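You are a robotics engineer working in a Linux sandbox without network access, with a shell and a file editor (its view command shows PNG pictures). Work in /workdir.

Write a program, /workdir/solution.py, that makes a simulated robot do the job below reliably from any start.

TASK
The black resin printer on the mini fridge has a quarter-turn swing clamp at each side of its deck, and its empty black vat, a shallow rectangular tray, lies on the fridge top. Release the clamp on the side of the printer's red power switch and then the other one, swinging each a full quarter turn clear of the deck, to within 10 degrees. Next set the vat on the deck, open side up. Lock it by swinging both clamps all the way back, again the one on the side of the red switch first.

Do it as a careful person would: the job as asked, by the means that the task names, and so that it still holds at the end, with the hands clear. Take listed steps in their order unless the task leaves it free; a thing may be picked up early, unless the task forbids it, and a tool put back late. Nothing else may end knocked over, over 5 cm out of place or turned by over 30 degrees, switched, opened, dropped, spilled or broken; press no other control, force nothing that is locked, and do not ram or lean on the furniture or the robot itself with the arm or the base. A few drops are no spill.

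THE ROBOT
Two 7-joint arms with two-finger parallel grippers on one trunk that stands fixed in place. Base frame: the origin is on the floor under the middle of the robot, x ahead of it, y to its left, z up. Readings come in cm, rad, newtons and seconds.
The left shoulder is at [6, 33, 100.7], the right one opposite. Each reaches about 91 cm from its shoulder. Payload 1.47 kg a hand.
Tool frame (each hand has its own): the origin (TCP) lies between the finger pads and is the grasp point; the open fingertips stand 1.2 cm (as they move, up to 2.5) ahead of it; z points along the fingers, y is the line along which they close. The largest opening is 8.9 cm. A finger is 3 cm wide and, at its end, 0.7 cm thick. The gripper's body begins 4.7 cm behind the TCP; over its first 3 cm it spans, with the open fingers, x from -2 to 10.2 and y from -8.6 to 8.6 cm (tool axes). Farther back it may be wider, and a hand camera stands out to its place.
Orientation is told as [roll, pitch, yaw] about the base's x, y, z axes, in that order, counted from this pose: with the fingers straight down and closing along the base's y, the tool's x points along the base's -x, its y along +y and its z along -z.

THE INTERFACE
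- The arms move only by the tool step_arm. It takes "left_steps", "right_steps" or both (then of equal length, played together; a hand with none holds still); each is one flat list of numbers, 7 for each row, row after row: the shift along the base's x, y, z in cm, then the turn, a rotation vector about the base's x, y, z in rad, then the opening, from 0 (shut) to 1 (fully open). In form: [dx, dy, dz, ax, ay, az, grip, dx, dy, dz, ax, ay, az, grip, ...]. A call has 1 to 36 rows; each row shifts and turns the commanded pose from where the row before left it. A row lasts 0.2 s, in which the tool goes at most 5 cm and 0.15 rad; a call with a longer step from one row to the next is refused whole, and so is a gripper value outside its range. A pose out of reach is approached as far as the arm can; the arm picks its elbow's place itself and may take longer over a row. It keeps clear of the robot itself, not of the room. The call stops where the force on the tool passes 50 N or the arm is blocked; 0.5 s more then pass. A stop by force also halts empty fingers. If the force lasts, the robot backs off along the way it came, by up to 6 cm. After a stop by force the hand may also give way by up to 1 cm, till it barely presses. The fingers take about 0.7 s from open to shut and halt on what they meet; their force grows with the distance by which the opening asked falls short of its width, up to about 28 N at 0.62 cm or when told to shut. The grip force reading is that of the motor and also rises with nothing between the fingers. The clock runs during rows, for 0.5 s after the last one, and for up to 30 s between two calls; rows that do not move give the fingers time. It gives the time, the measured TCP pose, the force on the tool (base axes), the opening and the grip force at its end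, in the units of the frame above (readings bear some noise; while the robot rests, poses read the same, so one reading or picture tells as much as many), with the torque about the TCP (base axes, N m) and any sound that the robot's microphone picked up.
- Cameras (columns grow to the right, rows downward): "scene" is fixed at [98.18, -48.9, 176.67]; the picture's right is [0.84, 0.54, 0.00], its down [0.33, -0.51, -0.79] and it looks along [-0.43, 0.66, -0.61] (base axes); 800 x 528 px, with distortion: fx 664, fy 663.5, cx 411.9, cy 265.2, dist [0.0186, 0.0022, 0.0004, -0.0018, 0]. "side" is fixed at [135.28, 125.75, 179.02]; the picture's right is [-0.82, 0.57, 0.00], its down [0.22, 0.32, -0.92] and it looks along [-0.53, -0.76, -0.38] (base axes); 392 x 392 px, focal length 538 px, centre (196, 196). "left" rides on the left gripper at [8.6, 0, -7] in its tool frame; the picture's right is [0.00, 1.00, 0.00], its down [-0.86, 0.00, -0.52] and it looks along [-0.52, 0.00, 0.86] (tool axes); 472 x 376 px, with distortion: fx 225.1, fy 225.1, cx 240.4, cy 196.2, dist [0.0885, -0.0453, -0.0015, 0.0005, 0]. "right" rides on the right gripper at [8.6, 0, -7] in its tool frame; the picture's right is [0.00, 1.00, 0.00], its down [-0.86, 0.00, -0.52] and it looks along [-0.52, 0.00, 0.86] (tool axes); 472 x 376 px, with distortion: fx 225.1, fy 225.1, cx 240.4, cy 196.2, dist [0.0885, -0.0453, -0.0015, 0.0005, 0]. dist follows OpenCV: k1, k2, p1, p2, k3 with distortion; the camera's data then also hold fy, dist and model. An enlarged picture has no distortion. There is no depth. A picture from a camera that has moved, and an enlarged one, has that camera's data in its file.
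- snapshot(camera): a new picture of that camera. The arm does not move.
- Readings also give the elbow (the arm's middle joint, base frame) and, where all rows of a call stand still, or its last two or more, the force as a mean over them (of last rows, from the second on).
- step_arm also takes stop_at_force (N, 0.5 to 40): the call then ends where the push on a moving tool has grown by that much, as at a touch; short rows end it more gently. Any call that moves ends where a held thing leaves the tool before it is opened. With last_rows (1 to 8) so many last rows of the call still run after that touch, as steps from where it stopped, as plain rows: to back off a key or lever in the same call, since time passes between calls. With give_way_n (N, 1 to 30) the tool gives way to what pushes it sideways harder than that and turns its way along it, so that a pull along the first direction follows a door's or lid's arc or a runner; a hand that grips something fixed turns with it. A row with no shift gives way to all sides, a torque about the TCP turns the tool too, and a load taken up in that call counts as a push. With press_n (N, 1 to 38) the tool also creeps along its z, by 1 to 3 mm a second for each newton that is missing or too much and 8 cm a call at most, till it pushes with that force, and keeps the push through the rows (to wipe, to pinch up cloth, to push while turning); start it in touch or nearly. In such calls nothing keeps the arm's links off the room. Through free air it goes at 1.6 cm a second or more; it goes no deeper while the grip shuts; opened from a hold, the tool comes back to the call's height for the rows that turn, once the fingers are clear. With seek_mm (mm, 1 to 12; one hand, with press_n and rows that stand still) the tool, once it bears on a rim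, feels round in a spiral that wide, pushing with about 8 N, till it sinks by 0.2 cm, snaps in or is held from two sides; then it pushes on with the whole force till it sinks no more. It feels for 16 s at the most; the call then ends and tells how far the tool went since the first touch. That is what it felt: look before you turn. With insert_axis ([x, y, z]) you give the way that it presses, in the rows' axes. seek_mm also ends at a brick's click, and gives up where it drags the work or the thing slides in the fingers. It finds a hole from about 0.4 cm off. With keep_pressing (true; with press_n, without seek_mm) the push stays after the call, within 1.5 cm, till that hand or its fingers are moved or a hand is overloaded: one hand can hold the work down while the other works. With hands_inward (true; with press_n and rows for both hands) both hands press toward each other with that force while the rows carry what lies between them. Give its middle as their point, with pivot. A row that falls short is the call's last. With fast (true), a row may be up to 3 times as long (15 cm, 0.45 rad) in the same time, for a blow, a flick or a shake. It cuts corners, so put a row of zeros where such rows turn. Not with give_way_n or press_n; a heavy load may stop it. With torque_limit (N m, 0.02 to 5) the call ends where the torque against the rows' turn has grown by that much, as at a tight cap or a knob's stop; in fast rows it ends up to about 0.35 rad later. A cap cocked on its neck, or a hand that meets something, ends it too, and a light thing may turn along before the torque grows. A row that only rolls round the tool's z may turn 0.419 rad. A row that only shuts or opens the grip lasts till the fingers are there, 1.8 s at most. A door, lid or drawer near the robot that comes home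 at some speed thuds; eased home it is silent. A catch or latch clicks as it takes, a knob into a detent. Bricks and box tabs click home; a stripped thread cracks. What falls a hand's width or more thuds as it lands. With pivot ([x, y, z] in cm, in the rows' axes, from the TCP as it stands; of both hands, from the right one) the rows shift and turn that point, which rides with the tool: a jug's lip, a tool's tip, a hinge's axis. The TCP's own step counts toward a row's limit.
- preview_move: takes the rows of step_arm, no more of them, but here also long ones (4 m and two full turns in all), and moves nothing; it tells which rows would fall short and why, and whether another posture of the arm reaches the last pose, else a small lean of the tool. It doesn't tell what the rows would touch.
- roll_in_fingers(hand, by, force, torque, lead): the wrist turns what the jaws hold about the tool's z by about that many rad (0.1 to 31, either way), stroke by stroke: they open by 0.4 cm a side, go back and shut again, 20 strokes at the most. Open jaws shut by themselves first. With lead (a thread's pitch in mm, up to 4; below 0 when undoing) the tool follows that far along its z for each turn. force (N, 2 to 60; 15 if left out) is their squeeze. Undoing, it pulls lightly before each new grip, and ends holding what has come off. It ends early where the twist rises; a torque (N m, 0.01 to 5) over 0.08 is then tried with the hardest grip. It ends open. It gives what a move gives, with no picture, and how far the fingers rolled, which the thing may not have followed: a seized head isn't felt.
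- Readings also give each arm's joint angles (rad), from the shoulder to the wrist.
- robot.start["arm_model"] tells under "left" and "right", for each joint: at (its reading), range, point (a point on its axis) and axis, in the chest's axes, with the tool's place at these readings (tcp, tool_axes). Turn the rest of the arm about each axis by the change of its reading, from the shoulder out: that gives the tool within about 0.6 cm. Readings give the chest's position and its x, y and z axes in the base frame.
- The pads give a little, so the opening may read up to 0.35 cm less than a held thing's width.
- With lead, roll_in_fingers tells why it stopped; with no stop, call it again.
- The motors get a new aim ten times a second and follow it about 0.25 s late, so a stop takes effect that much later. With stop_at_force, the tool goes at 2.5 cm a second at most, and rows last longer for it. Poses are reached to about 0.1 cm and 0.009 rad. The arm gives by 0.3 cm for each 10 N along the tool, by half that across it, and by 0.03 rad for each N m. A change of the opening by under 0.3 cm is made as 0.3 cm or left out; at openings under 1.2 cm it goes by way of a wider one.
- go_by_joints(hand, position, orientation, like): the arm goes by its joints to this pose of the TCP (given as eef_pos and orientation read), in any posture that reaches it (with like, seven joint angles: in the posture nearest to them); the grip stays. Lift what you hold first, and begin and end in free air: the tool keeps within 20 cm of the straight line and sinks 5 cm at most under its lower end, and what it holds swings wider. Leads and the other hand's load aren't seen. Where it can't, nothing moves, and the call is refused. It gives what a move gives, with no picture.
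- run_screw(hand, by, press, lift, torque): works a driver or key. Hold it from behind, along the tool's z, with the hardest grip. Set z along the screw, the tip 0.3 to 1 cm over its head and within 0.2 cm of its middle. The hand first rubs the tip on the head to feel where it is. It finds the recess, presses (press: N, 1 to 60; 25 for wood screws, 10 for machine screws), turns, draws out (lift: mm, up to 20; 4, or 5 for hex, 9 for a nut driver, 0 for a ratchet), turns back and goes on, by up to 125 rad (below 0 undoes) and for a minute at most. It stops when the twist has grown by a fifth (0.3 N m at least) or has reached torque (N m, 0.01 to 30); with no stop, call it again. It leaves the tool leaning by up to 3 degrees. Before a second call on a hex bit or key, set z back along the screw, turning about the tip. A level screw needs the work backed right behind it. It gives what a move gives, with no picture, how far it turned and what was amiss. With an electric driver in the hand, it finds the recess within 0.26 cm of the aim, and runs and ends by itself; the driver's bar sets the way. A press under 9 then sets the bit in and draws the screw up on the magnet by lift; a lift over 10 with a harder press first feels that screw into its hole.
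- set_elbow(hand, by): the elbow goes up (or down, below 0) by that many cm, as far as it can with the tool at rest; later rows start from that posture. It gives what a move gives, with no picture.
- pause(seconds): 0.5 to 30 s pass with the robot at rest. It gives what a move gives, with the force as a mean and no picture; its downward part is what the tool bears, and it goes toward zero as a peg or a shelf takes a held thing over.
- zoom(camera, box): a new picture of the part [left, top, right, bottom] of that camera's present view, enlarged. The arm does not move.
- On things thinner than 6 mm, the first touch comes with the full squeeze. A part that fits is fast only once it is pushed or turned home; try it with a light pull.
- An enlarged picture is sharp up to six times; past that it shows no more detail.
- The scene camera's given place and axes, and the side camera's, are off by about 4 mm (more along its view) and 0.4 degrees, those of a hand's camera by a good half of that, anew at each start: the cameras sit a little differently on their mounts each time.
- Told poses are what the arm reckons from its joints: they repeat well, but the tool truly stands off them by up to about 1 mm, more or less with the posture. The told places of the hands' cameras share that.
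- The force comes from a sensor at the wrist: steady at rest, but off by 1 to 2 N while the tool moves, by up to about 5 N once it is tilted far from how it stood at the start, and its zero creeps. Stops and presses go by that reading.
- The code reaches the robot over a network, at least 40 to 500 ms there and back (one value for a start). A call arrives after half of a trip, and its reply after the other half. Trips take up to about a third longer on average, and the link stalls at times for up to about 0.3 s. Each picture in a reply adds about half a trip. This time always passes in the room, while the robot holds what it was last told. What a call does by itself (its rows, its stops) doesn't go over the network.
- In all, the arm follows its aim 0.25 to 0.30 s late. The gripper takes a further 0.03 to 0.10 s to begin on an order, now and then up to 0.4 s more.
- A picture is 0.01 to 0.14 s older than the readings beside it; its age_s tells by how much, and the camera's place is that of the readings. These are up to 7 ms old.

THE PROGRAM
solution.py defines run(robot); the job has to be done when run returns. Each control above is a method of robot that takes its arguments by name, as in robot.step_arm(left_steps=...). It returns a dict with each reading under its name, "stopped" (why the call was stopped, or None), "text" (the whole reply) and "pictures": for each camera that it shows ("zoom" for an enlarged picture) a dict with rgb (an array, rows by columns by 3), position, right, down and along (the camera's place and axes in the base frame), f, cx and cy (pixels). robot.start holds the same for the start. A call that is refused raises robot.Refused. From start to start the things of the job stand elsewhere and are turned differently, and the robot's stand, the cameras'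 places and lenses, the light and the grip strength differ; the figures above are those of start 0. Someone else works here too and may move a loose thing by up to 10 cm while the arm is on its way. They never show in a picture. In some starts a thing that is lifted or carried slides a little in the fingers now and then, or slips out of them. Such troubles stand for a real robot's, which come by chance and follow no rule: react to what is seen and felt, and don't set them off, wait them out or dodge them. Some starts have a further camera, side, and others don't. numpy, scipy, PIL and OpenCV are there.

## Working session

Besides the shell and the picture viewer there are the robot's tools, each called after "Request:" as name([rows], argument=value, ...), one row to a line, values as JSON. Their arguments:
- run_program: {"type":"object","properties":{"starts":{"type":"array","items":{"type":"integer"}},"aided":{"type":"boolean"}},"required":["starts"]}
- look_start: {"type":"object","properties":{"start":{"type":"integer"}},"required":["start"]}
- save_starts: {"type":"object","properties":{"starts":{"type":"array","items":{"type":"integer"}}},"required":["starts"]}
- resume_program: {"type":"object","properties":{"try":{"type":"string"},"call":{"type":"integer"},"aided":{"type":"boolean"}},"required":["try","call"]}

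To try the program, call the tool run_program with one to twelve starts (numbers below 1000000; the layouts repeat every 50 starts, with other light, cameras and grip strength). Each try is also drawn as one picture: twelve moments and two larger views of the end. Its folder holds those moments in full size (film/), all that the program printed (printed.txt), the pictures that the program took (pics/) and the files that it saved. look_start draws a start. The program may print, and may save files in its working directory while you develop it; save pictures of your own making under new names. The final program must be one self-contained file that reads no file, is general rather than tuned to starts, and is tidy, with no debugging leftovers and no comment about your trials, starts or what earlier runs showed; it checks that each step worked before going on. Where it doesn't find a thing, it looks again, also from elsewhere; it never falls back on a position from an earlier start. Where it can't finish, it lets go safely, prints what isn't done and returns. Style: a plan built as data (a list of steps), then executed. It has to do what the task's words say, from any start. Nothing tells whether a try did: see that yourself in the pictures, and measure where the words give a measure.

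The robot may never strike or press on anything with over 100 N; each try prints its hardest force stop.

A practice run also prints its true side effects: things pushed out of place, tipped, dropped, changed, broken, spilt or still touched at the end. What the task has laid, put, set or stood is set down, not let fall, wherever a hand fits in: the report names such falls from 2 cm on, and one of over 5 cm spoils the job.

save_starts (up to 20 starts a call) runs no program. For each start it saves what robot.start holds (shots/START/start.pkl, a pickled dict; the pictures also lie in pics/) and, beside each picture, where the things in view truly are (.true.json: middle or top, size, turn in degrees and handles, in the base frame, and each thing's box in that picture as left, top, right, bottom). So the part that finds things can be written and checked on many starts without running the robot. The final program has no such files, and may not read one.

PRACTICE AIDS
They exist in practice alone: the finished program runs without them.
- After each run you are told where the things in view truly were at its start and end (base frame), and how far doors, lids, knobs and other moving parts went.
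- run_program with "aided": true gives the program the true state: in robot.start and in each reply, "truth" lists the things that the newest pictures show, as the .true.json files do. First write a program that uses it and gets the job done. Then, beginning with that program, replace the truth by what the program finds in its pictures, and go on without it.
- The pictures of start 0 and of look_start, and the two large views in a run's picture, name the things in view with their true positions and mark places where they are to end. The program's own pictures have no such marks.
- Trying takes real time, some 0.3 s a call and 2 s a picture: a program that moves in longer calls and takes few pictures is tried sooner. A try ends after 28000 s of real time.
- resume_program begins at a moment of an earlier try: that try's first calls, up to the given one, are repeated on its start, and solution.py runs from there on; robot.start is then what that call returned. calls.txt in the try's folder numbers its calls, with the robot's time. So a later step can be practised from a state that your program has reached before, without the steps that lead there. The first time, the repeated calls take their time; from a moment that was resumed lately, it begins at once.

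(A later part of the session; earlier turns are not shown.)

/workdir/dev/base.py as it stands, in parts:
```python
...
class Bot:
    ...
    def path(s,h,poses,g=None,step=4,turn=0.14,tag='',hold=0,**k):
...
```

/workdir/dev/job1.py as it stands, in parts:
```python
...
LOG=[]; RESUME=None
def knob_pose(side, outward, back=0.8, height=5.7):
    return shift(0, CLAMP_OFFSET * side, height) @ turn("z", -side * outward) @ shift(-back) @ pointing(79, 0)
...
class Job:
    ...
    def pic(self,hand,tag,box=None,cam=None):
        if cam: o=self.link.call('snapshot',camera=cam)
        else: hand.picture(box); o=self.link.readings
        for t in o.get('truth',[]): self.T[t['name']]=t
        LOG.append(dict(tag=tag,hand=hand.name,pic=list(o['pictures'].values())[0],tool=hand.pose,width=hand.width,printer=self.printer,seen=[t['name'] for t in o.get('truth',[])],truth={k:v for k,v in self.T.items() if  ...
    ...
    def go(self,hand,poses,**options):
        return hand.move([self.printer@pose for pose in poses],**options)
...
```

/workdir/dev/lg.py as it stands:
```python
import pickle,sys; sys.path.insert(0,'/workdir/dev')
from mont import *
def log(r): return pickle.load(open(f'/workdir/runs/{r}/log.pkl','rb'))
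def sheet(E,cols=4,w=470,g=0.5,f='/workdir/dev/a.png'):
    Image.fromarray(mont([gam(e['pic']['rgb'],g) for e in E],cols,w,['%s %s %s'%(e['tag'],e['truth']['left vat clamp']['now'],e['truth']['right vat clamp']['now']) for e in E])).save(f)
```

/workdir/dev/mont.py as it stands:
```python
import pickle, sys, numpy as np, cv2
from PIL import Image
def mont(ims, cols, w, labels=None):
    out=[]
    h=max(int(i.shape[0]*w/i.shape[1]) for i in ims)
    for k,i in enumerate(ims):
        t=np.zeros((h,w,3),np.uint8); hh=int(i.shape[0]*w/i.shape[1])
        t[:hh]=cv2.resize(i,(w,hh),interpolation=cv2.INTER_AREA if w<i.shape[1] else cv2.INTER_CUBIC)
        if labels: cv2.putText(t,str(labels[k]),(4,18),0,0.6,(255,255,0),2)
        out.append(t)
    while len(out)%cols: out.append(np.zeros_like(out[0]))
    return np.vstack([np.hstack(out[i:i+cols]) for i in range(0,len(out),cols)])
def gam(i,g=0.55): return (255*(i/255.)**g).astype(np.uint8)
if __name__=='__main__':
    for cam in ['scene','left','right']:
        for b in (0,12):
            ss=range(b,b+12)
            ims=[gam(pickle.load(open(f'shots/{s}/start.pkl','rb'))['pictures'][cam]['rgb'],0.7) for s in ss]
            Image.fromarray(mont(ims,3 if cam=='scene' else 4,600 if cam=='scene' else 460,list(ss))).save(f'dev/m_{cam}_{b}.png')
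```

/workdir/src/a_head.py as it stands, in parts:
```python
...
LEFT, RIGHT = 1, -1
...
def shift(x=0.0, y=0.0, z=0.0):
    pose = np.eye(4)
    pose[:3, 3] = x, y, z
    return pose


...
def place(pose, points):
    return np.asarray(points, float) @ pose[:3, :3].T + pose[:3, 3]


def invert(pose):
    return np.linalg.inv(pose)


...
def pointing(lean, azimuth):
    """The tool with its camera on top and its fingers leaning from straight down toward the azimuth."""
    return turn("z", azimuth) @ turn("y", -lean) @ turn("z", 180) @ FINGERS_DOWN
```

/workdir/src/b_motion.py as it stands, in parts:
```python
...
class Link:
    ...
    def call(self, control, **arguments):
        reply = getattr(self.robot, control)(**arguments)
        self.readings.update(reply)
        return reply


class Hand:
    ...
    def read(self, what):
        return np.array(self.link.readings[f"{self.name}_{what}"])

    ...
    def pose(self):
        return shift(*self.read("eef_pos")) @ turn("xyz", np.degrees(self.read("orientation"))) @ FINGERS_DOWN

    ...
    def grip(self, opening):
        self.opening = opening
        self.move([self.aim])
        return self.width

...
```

Request:
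resume_program(try="012_start7", call=159, aided=true)

```text
start 7: the program ran to its end; ended at 276 s after 29 calls; force stops 0; side effects: none; picture: runs/016_start7/film.png
truly, at the start (base frame, cm): left vat clamp middle [68.3, 1.4, 110.8], turned to 0.0 degrees (shut 0.0, open 90.0); right vat clamp middle [79.9, -13.4, 110.8], turned to 0.0 degrees (shut 0.0, open 90.0); resin vat middle [57.0, -11.9, 91.5], turned -48.0 degrees; resin printer deck top [74.1, -6.0, 106.6], turned -52.0 degrees
truly, at the end (base frame, cm): left vat clamp middle [68.2, 1.3, 110.8], turned to 32.8 degrees (shut 0.0, open 90.0); right vat clamp middle [79.9, -13.6, 110.8], turned to 90.0 degrees (shut 0.0, open 90.0); resin vat middle [74.1, -6.1, 108.1], turned -52.0 degrees; resin printer deck top [74.1, -6.0, 106.6], turned -52.0 degrees; resin printer middle [75.8, -4.6, 111.2], turned -52.0 degrees; resin printer print key middle [69.9, -15.7, 101.0], slid to -0.0 (shut 0.0, open 0.3); resin printer build plate middle [75.5, -4.9, 127.0], slid to 0.2 (shut 0.0, open 17.6); resin printer power switch middle [63.0, -7.1, 94.1], turned to -12.0 degrees (shut -12.0, open 12.0); resin printer home key middle [69.9, -15.7, 97.5], slid to -0.0 (shut 0.0, open 0.3); resin printer plate knob middle [74.3, -5.9, 131.5], turned to 0.0 degrees (shut 0.0, open 120.0); resin printer tank clean key middle [69.9, -15.7, 94.0], slid to -0.0 (shut 0.0, open 0.3); resin printer cord middle [75.9, 13.9, 91.8]; resin printer plug middle [72.8, 15.9, 91.5], turned -153.0 degrees
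truly, parts that move: left vat clamp turns from 0 (shut) to 90 (open) degrees: 0 at the start, 0 to 90 on the way, 32.8 at the end; right vat clamp turns from 0 (shut) to 90 (open) degrees: 0 at the start, 0 to 90 on the way, 90 at the end; resin printer build plate slides from 0 (shut) to 176 (open) mm: 1.5 at the start, 1.5 to 2 on the way, 2 at the end; resin printer power switch turns from -12 (shut) to 12 (open) degrees: -12 at the start, -12 to -12 on the way, -12 at the end; resin printer print key slides from 0 (shut) to 3 (open) mm: -0 at the start, -0 to -0 on the way, -0 at the end; resin printer plate knob turns from 0 (shut) to 120 (open) degrees: 0 at the start, 0 to 0 on the way, 0 at the end; resin printer home key slides from 0 (shut) to 3 (open) mm: -0 at the start, -0 to -0 on the way, -0 at the end; resin printer tank clean key slides from 0 (shut) to 3 (open) mm: -0 at the start, -0 to -0 on the way, -0 at the end
u -3.05 z 2.93 34.2 [0.2, -0.3, 0.6]  stopped in row 12 (left hand): the force on the tool changed by as much as was asked; the commanded pose now lies on the row's line, as far along as the tool got
u -2.94 z 3.01 34.2 [0.2, 0.1, -0.2]  
u -1.72 z 3.03 34.2 [-0.1, 0.1, 0.1]  
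u -1.68 z 3.01 34.2 [-0.0, 0.3, 0.1]  
u -1.51 z 3.03 34.2 [-0.0, 0.1, -0.2]  
u -1.51 z 3.03 34.2 [-0.2, 0.0, -0.1]  
u -1.38 z 3.04 34.2 [-0.3, -0.4, 0.3]  
u -1.31 z 3.06 34.2 [-1.5, -1.4, 0.3]  
u -1.23 z 3.07 34.2 [-1.8, -2.0, 0.1]  
u -1.18 z 3.07 34.2 [-3.1, -1.2, 0.0]  
u -1.18 z 3.07 34.1 [-3.1, -1.2, -0.1]  
u -1.15 z 3.09 34.1 [-3.9, -1.8, 0.0]  
u -1.06 z 3.11 34.0 [-3.7, -3.0, 0.0]  
u -1.04 z 3.11 34.0 [-4.7, -2.7, 0.0]  
u -0.98 z 3.10 33.9 [-4.9, -3.0, 1.3]  
u -0.94 z 3.09 33.8 [-5.5, -2.6, 1.3]  
u -0.89 z 3.10 33.7 [-6.2, -3.0, 1.3]  
u -0.88 z 3.08 33.5 [-6.6, -3.0, 1.2]  
u -0.76 z 3.07 33.3 [-7.2, -3.4, 1.3]  
u -0.76 z 3.07 33.1 [-7.4, -4.0, 0.0]  
u -0.70 z 3.10 32.8 [-7.8, -4.0, 0.3]  
u -1.93 z 3.05 32.8 [0.3, 0.0, -0.3]  
u -1.96 z 3.08 32.8 [0.2, -0.1, 0.0]
```

```bash
cd /workdir; cat > dev/x3.py <<'E'
def run(robot):
    job=Job(robot); hand=job.hands['left']; side=LEFT
    def note():
        o=job.link.readings
        for t in o.get('truth',[]): job.T[t['name']]=t
        R=job.printer[:3,:3]; F=(hand.read('wrist_force')-F0)@R; tip=place(invert(job.printer)@hand.pose,[-1.5,0,2.45]); th=np.radians(job.T['left vat clamp']['now']+14.7)
        print('uv %.2f %.2f'%(tip[0],tip[1]),job.T['left vat clamp']['now'],np.round(F,1).tolist(),'tau %.3f'%(-0.0196*(F[0]*np.cos(th)-F[1]*np.sin(th))),[l for l in o['text'].split('\n') if 'sound' in l.lower() or 'click' in l.lower()] or '',(o['stopped'] or '')[:20])
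    def tip(u,z,v=8.0): return shift(u,v,z)@pointing(75,-5)@shift(1.5,0,-2.45)
    job.go(hand,[tip(-4,4.5)]); hand.grip(0); job.go(hand,[tip(-3,3.8)],settle=3); F0=hand.read('wrist_force')
    z=3.1
    job.go(hand,[tip(-3,z),tip(-1.3,z)],stride=0.5); note()
    for k in range(22):
        th=np.radians(job.T['left vat clamp']['now']+14.7); p=place(invert(job.printer)@hand.aim,[-1.5,0,2.45])
        job.go(hand,[tip(p[0]+0.15*np.cos(th),z,p[1]-0.15*np.sin(th))]); note()
        if np.linalg.norm(hand.read('wrist_force')-F0)>17: break
    job.pic(hand,'push',[160,150,320,278])
    job.go(hand,[tip(-2,z,7.5)]); note(); job.link.call('pause',seconds=5); note()
    pickle.dump(LOG,open('log.pkl','wb'))
E
(cat src/a_head.py src/b_motion.py src/c_view.py dev/job1.py dev/x3.py; echo RESUME=7) > solution.py
```

```text
(no output)
```

Request:
resume_program(try="012_start7", call=159, aided=true)

```text
start 7: the program ran to its end; ended at 278 s after 30 calls; force stops 0; side effects: none; picture: runs/017_start7/film.png
truly, at the start (base frame, cm): left vat clamp middle [68.3, 1.4, 110.8], turned to 0.0 degrees (shut 0.0, open 90.0); right vat clamp middle [79.9, -13.4, 110.8], turned to 0.0 degrees (shut 0.0, open 90.0); resin vat middle [57.0, -11.9, 91.5], turned -48.0 degrees; resin printer deck top [74.1, -6.0, 106.6], turned -52.0 degrees
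truly, at the end (base frame, cm): left vat clamp middle [68.2, 1.3, 110.8], turned to 34.1 degrees (shut 0.0, open 90.0); right vat clamp middle [79.9, -13.6, 110.8], turned to 90.0 degrees (shut 0.0, open 90.0); resin vat middle [74.1, -6.1, 108.1], turned -52.0 degrees; resin printer deck top [74.1, -6.0, 106.6], turned -52.0 degrees; resin printer middle [75.8, -4.6, 111.2], turned -52.0 degrees; resin printer print key middle [69.9, -15.7, 101.0], slid to -0.0 (shut 0.0, open 0.3); resin printer build plate middle [75.5, -4.9, 127.0], slid to 0.17 (shut 0.0, open 17.6); resin printer power switch middle [63.0, -7.1, 94.1], turned to -12.0 degrees (shut -12.0, open 12.0); resin printer home key middle [69.9, -15.7, 97.5], slid to -0.0 (shut 0.0, open 0.3); resin printer plate knob middle [74.3, -5.9, 131.5], turned to 0.0 degrees (shut 0.0, open 120.0); resin printer tank clean key middle [69.9, -15.7, 94.0], slid to -0.0 (shut 0.0, open 0.3); resin printer cord middle [75.9, 13.9, 91.8]; resin printer plug middle [72.8, 15.9, 91.5], turned -153.0 degrees
truly, parts that move: left vat clamp turns from 0 (shut) to 90 (open) degrees: 0 at the start, 0 to 34.2 on the way, 34.1 at the end; right vat clamp turns from 0 (shut) to 90 (open) degrees: 0 at the start, 0 to 90 on the way, 90 at the end; resin printer build plate slides from 0 (shut) to 176 (open) mm: 1.6 at the start, 1.6 to 1.7 on the way, 1.7 at the end; resin printer power switch turns from -12 (shut) to 12 (open) degrees: -12 at the start, -12 to -12 on the way, -12 at the end; resin printer print key slides from 0 (shut) to 3 (open) mm: -0 at the start, -0 to -0 on the way, -0 at the end; resin printer home key slides from 0 (shut) to 3 (open) mm: -0 at the start, -0 to -0 on the way, -0 at the end; resin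 printer plate knob turns from 0 (shut) to 120 (open) degrees: 0 at the start, 0 to 0 on the way, 0 at the end; resin printer tank clean key slides from 0 (shut) to 3 (open) mm: -0 at the start, -0 to -0 on the way, -0 at the end
uv -1.35 7.95 34.2 [-1.3, -1.4, 1.7] tau -0.005  
uv -1.23 7.87 34.2 [-2.1, -1.2, -0.1] tau 0.009  
uv -1.13 7.81 34.1 [-1.7, -0.9, 0.3] tau 0.009  
uv -0.97 7.63 34.1 [-0.1, -0.3, 0.2] tau -0.003  
uv -0.92 7.54 34.1 [0.0, 0.0, 0.2] tau -0.000  
uv -0.84 7.45 34.1 [-0.1, -0.2, 0.2] tau -0.001  
uv -0.70 7.26 34.1 [-0.1, 0.1, 0.0] tau 0.002  
uv -0.66 7.17 34.1 [-0.1, -0.0, 0.1] tau 0.002  
uv -0.49 7.14 34.1 [0.1, 0.1, 0.1] tau 0.000  
uv -0.37 6.93 34.1 [-0.1, -0.1, 0.1] tau -0.000  
uv -0.29 6.86 34.1 [-0.1, -0.0, 0.1] tau 0.002  
uv -0.18 6.69 34.1 [-0.0, 0.1, 0.1] tau 0.002  
uv -0.12 6.60 34.1 [0.0, -0.1, 0.0] tau -0.002  
uv 0.02 6.45 34.1 [-0.2, -0.2, 0.1] tau -0.001  
uv 0.04 6.38 34.1 [0.0, 0.0, 0.4] tau -0.000  
uv 0.17 6.20 34.1 [0.0, 0.2, 0.1] tau 0.003  
uv 0.23 6.13 34.1 [-0.2, 0.1, 0.2] tau 0.004  
uv 0.42 6.02 34.1 [-0.1, -0.1, -0.1] tau -0.000  
uv 0.46 5.94 34.1 [0.1, 0.0, 0.2] tau -0.002  
uv 0.62 5.74 34.1 [-0.1, 0.1, 0.2] tau 0.002  
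uv 0.66 5.67 34.1 [0.1, -0.1, 0.3] tau -0.002  
uv 0.74 5.54 34.1 [0.2, -0.3, 0.2] tau -0.006  
uv 0.91 5.41 34.1 [-0.1, -0.0, 0.1] tau 0.002  
uv -1.97 7.38 34.1 [0.2, -0.2, 0.3] tau -0.006  
uv -1.95 7.39 34.1 [-0.1, -0.1, 0.3] tau -0.000
```

```bash
cd /workdir; cat > dev/x4.py <<'E'
def run(robot):
    job=Job(robot); hand=job.hands['left']; side=LEFT; Z=5.3
    def read():
        o=job.link.readings
        for t in o.get('truth',[]): job.T[t['name']]=t
        F=hand.read('wrist_force'); M=hand.read('ft_torque')+np.cross(hand.pose[:3,3]-place(job.printer,[0,9.6,5.7]),F)/100
        s=[l for l in o['text'].split('\n') if 'sound' in l.lower() or 'click' in l.lower()]
        if s: print(s)
        return job.T['left vat clamp']['now'],M[2],hand.width
    hand.opening=3.6; A=np.linspace(62,6,15)
    def sweep():
        out=[]
        for a in A: job.go(hand,[knob_pose(side,a,0.5,Z)],settle=2); out.append(read())
        return np.array(out)
    base=sweep()
    for k in range(4):
        job.go(hand,[knob_pose(side,a,0.5,Z) for a in A[::-1]]); hand.grip(0); r=sweep()
        print(' '.join('%.1f/%.2f'%(a,b) for a,b in zip(r[:,0],base[:,1]-r[:,1])),'w',r[:,2].tolist())
        hand.grip(3.6); print('opened',read()[0],job.T['resin vat']['centre'],job.T['resin vat']['yaw'])
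E
(cat src/a_head.py src/b_motion.py src/c_view.py dev/job1.py dev/x4.py; echo RESUME=7) > solution.py
```

```text
(no output)
```

Request:
resume_program(try="012_start7", call=153, aided=true)

```text
start 7: the program ran to its end; ended at 349 s after 88 calls; force stops 0; side effects: none; picture: runs/018_start7/film.png
truly, at the start (base frame, cm): left vat clamp middle [68.3, 1.4, 110.8], turned to 0.0 degrees (shut 0.0, open 90.0); right vat clamp middle [79.9, -13.4, 110.8], turned to 0.0 degrees (shut 0.0, open 90.0); resin vat middle [57.0, -11.9, 91.5], turned -48.0 degrees; resin printer deck top [74.1, -6.0, 106.6], turned -52.0 degrees
truly, at the end (base frame, cm): left vat clamp middle [68.3, 1.4, 110.8], turned to 0.0 degrees (shut 0.0, open 90.0); right vat clamp middle [79.9, -13.6, 110.8], turned to 90.0 degrees (shut 0.0, open 90.0); resin vat middle [74.2, -6.0, 108.1], turned -52.0 degrees; resin printer deck top [74.1, -6.0, 106.6], turned -52.0 degrees; resin printer middle [75.8, -4.6, 111.2], turned -52.0 degrees; resin printer build plate middle [75.5, -4.9, 126.9], slid to 0.31 (shut 0.0, open 17.6); resin printer power switch middle [63.0, -7.1, 94.1], turned to -12.0 degrees (shut -12.0, open 12.0); resin printer print key middle [69.9, -15.7, 101.0], slid to -0.0 (shut 0.0, open 0.3); resin printer plate knob middle [74.3, -5.9, 131.4], turned to 0.0 degrees (shut 0.0, open 120.0); resin printer home key middle [69.9, -15.7, 97.5], slid to -0.0 (shut 0.0, open 0.3); resin printer tank clean key middle [69.9, -15.7, 94.0], slid to -0.0 (shut 0.0, open 0.3); resin printer cord middle [75.9, 13.9, 91.8]; resin printer plug middle [72.8, 15.9, 91.5], turned -153.0 degrees
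truly, parts that move: left vat clamp turns from 0 (shut) to 90 (open) degrees: 0 at the start, 0 to 89.9 on the way, 0 at the end; right vat clamp turns from 0 (shut) to 90 (open) degrees: 0 at the start, 0 to 90 on the way, 90 at the end; resin printer build plate slides from 0 (shut) to 176 (open) mm: 1.5 at the start, 1.5 to 3.1 on the way, 3.1 at the end; resin printer power switch turns from -12 (shut) to 12 (open) degrees: -12 at the start, -12 to -12 on the way, -12 at the end; resin printer print key slides from 0 (shut) to 3 (open) mm: -0 at the start, -0 to -0 on the way, -0 at the end; resin printer plate knob turns from 0 (shut) to 120 (open) degrees: 0 at the start, 0 to 0 on the way, 0 at the end; resin printer home key slides from 0 (shut) to 3 (open) mm: -0 at the start, -0 to -0 on the way, -0 at the end; resin printer tank clean key slides from 0 (shut) to 3 (open) mm: -0 at the start, -0 to -0 on the way, -0 at the end
89.3/0.00 85.1/0.01 80.7/-0.02 76.8/0.03 72.4/0.06 68.3/-0.03 64.1/0.02 60.0/0.00 56.1/0.00 51.9/0.04 48.1/0.00 44.3/-0.00 40.4/0.02 36.3/0.11 32.6/0.08 w [1.37, 1.37, 1.37, 1.37, 1.37, 1.33, 1.33, 1.33, 1.33, 1.33, 1.33, 1.33, 1.33, 1.33, 1.37]
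opened 32.5 [74.1, -6.1, 108.1] -52.0
['heard: click']
32.3/0.09 28.5/0.04 24.5/0.07 20.4/0.11 16.6/0.06 12.4/0.07 8.9/0.26 5.2/0.21 1.3/0.21 -0.0/0.32 -0.0/0.22 -0.0/0.21 -0.0/0.10 -0.0/0.20 -0.0/0.15 w [2.39, 2.39, 2.39, 2.39, 2.39, 2.39, 2.39, 2.39, 2.39, 2.39, 2.39, 2.39, 1.33, 1.37, 1.37]
opened 0.0 [74.2, -6.0, 108.1] -52.0
-0.0/0.21 -0.0/0.44 -0.0/0.59 -0.0/0.51 -0.0/0.58 -0.0/0.33 -0.0/0.29 -0.0/0.36 -0.0/0.39 -0.0/0.22 -0.0/0.26 -0.0/0.24 -0.0/0.26 -0.0/0.24 -0.0/0.18 w [1.86, 1.98, 2.05, 2.09, 2.17, 2.24, 2.32, 2.36, 2.39, 2.39, 2.39, 2.39, 1.33, 1.37, 1.37]
opened 0.0 [74.2, -6.0, 108.1] -52.0
-0.0/0.20 -0.0/0.57 -0.0/0.47 -0.0/0.27 -0.0/0.56 -0.0/0.36 -0.0/0.28 -0.0/0.43 -0.0/0.17 -0.0/0.34 -0.0/0.30 -0.0/0.13 -0.0/0.12 -0.0/0.14 -0.0/0.21 w [1.86, 1.98, 2.05, 2.09, 2.2, 2.24, 2.28, 2.36, 2.36, 2.39, 2.39, 2.39, 1.33, 1.37, 1.37]
opened 0.0 [74.2, -6.0, 108.1] -52.0
```

```bash
cd /workdir; python3 - <<'E'
import sys; sys.path.insert(0,'dev')
from lg import *
a=log('012_start7'); b=log('012_start28')
sheet([a[i] for i in(6,8,9,12)]+[b[i] for i in(6,8,9,12)]+[a[i] for i in(0,3,5,13)]+[b[i] for i in(0,3,5,13)],4,400)
sheet([a[i] for i in(15,17,18,21,23,24,26,27)]+[b[i] for i in(15,17,18,21,23,24,26,27)],4,400,f='dev/b.png')
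E
```

```text
(no output)
```

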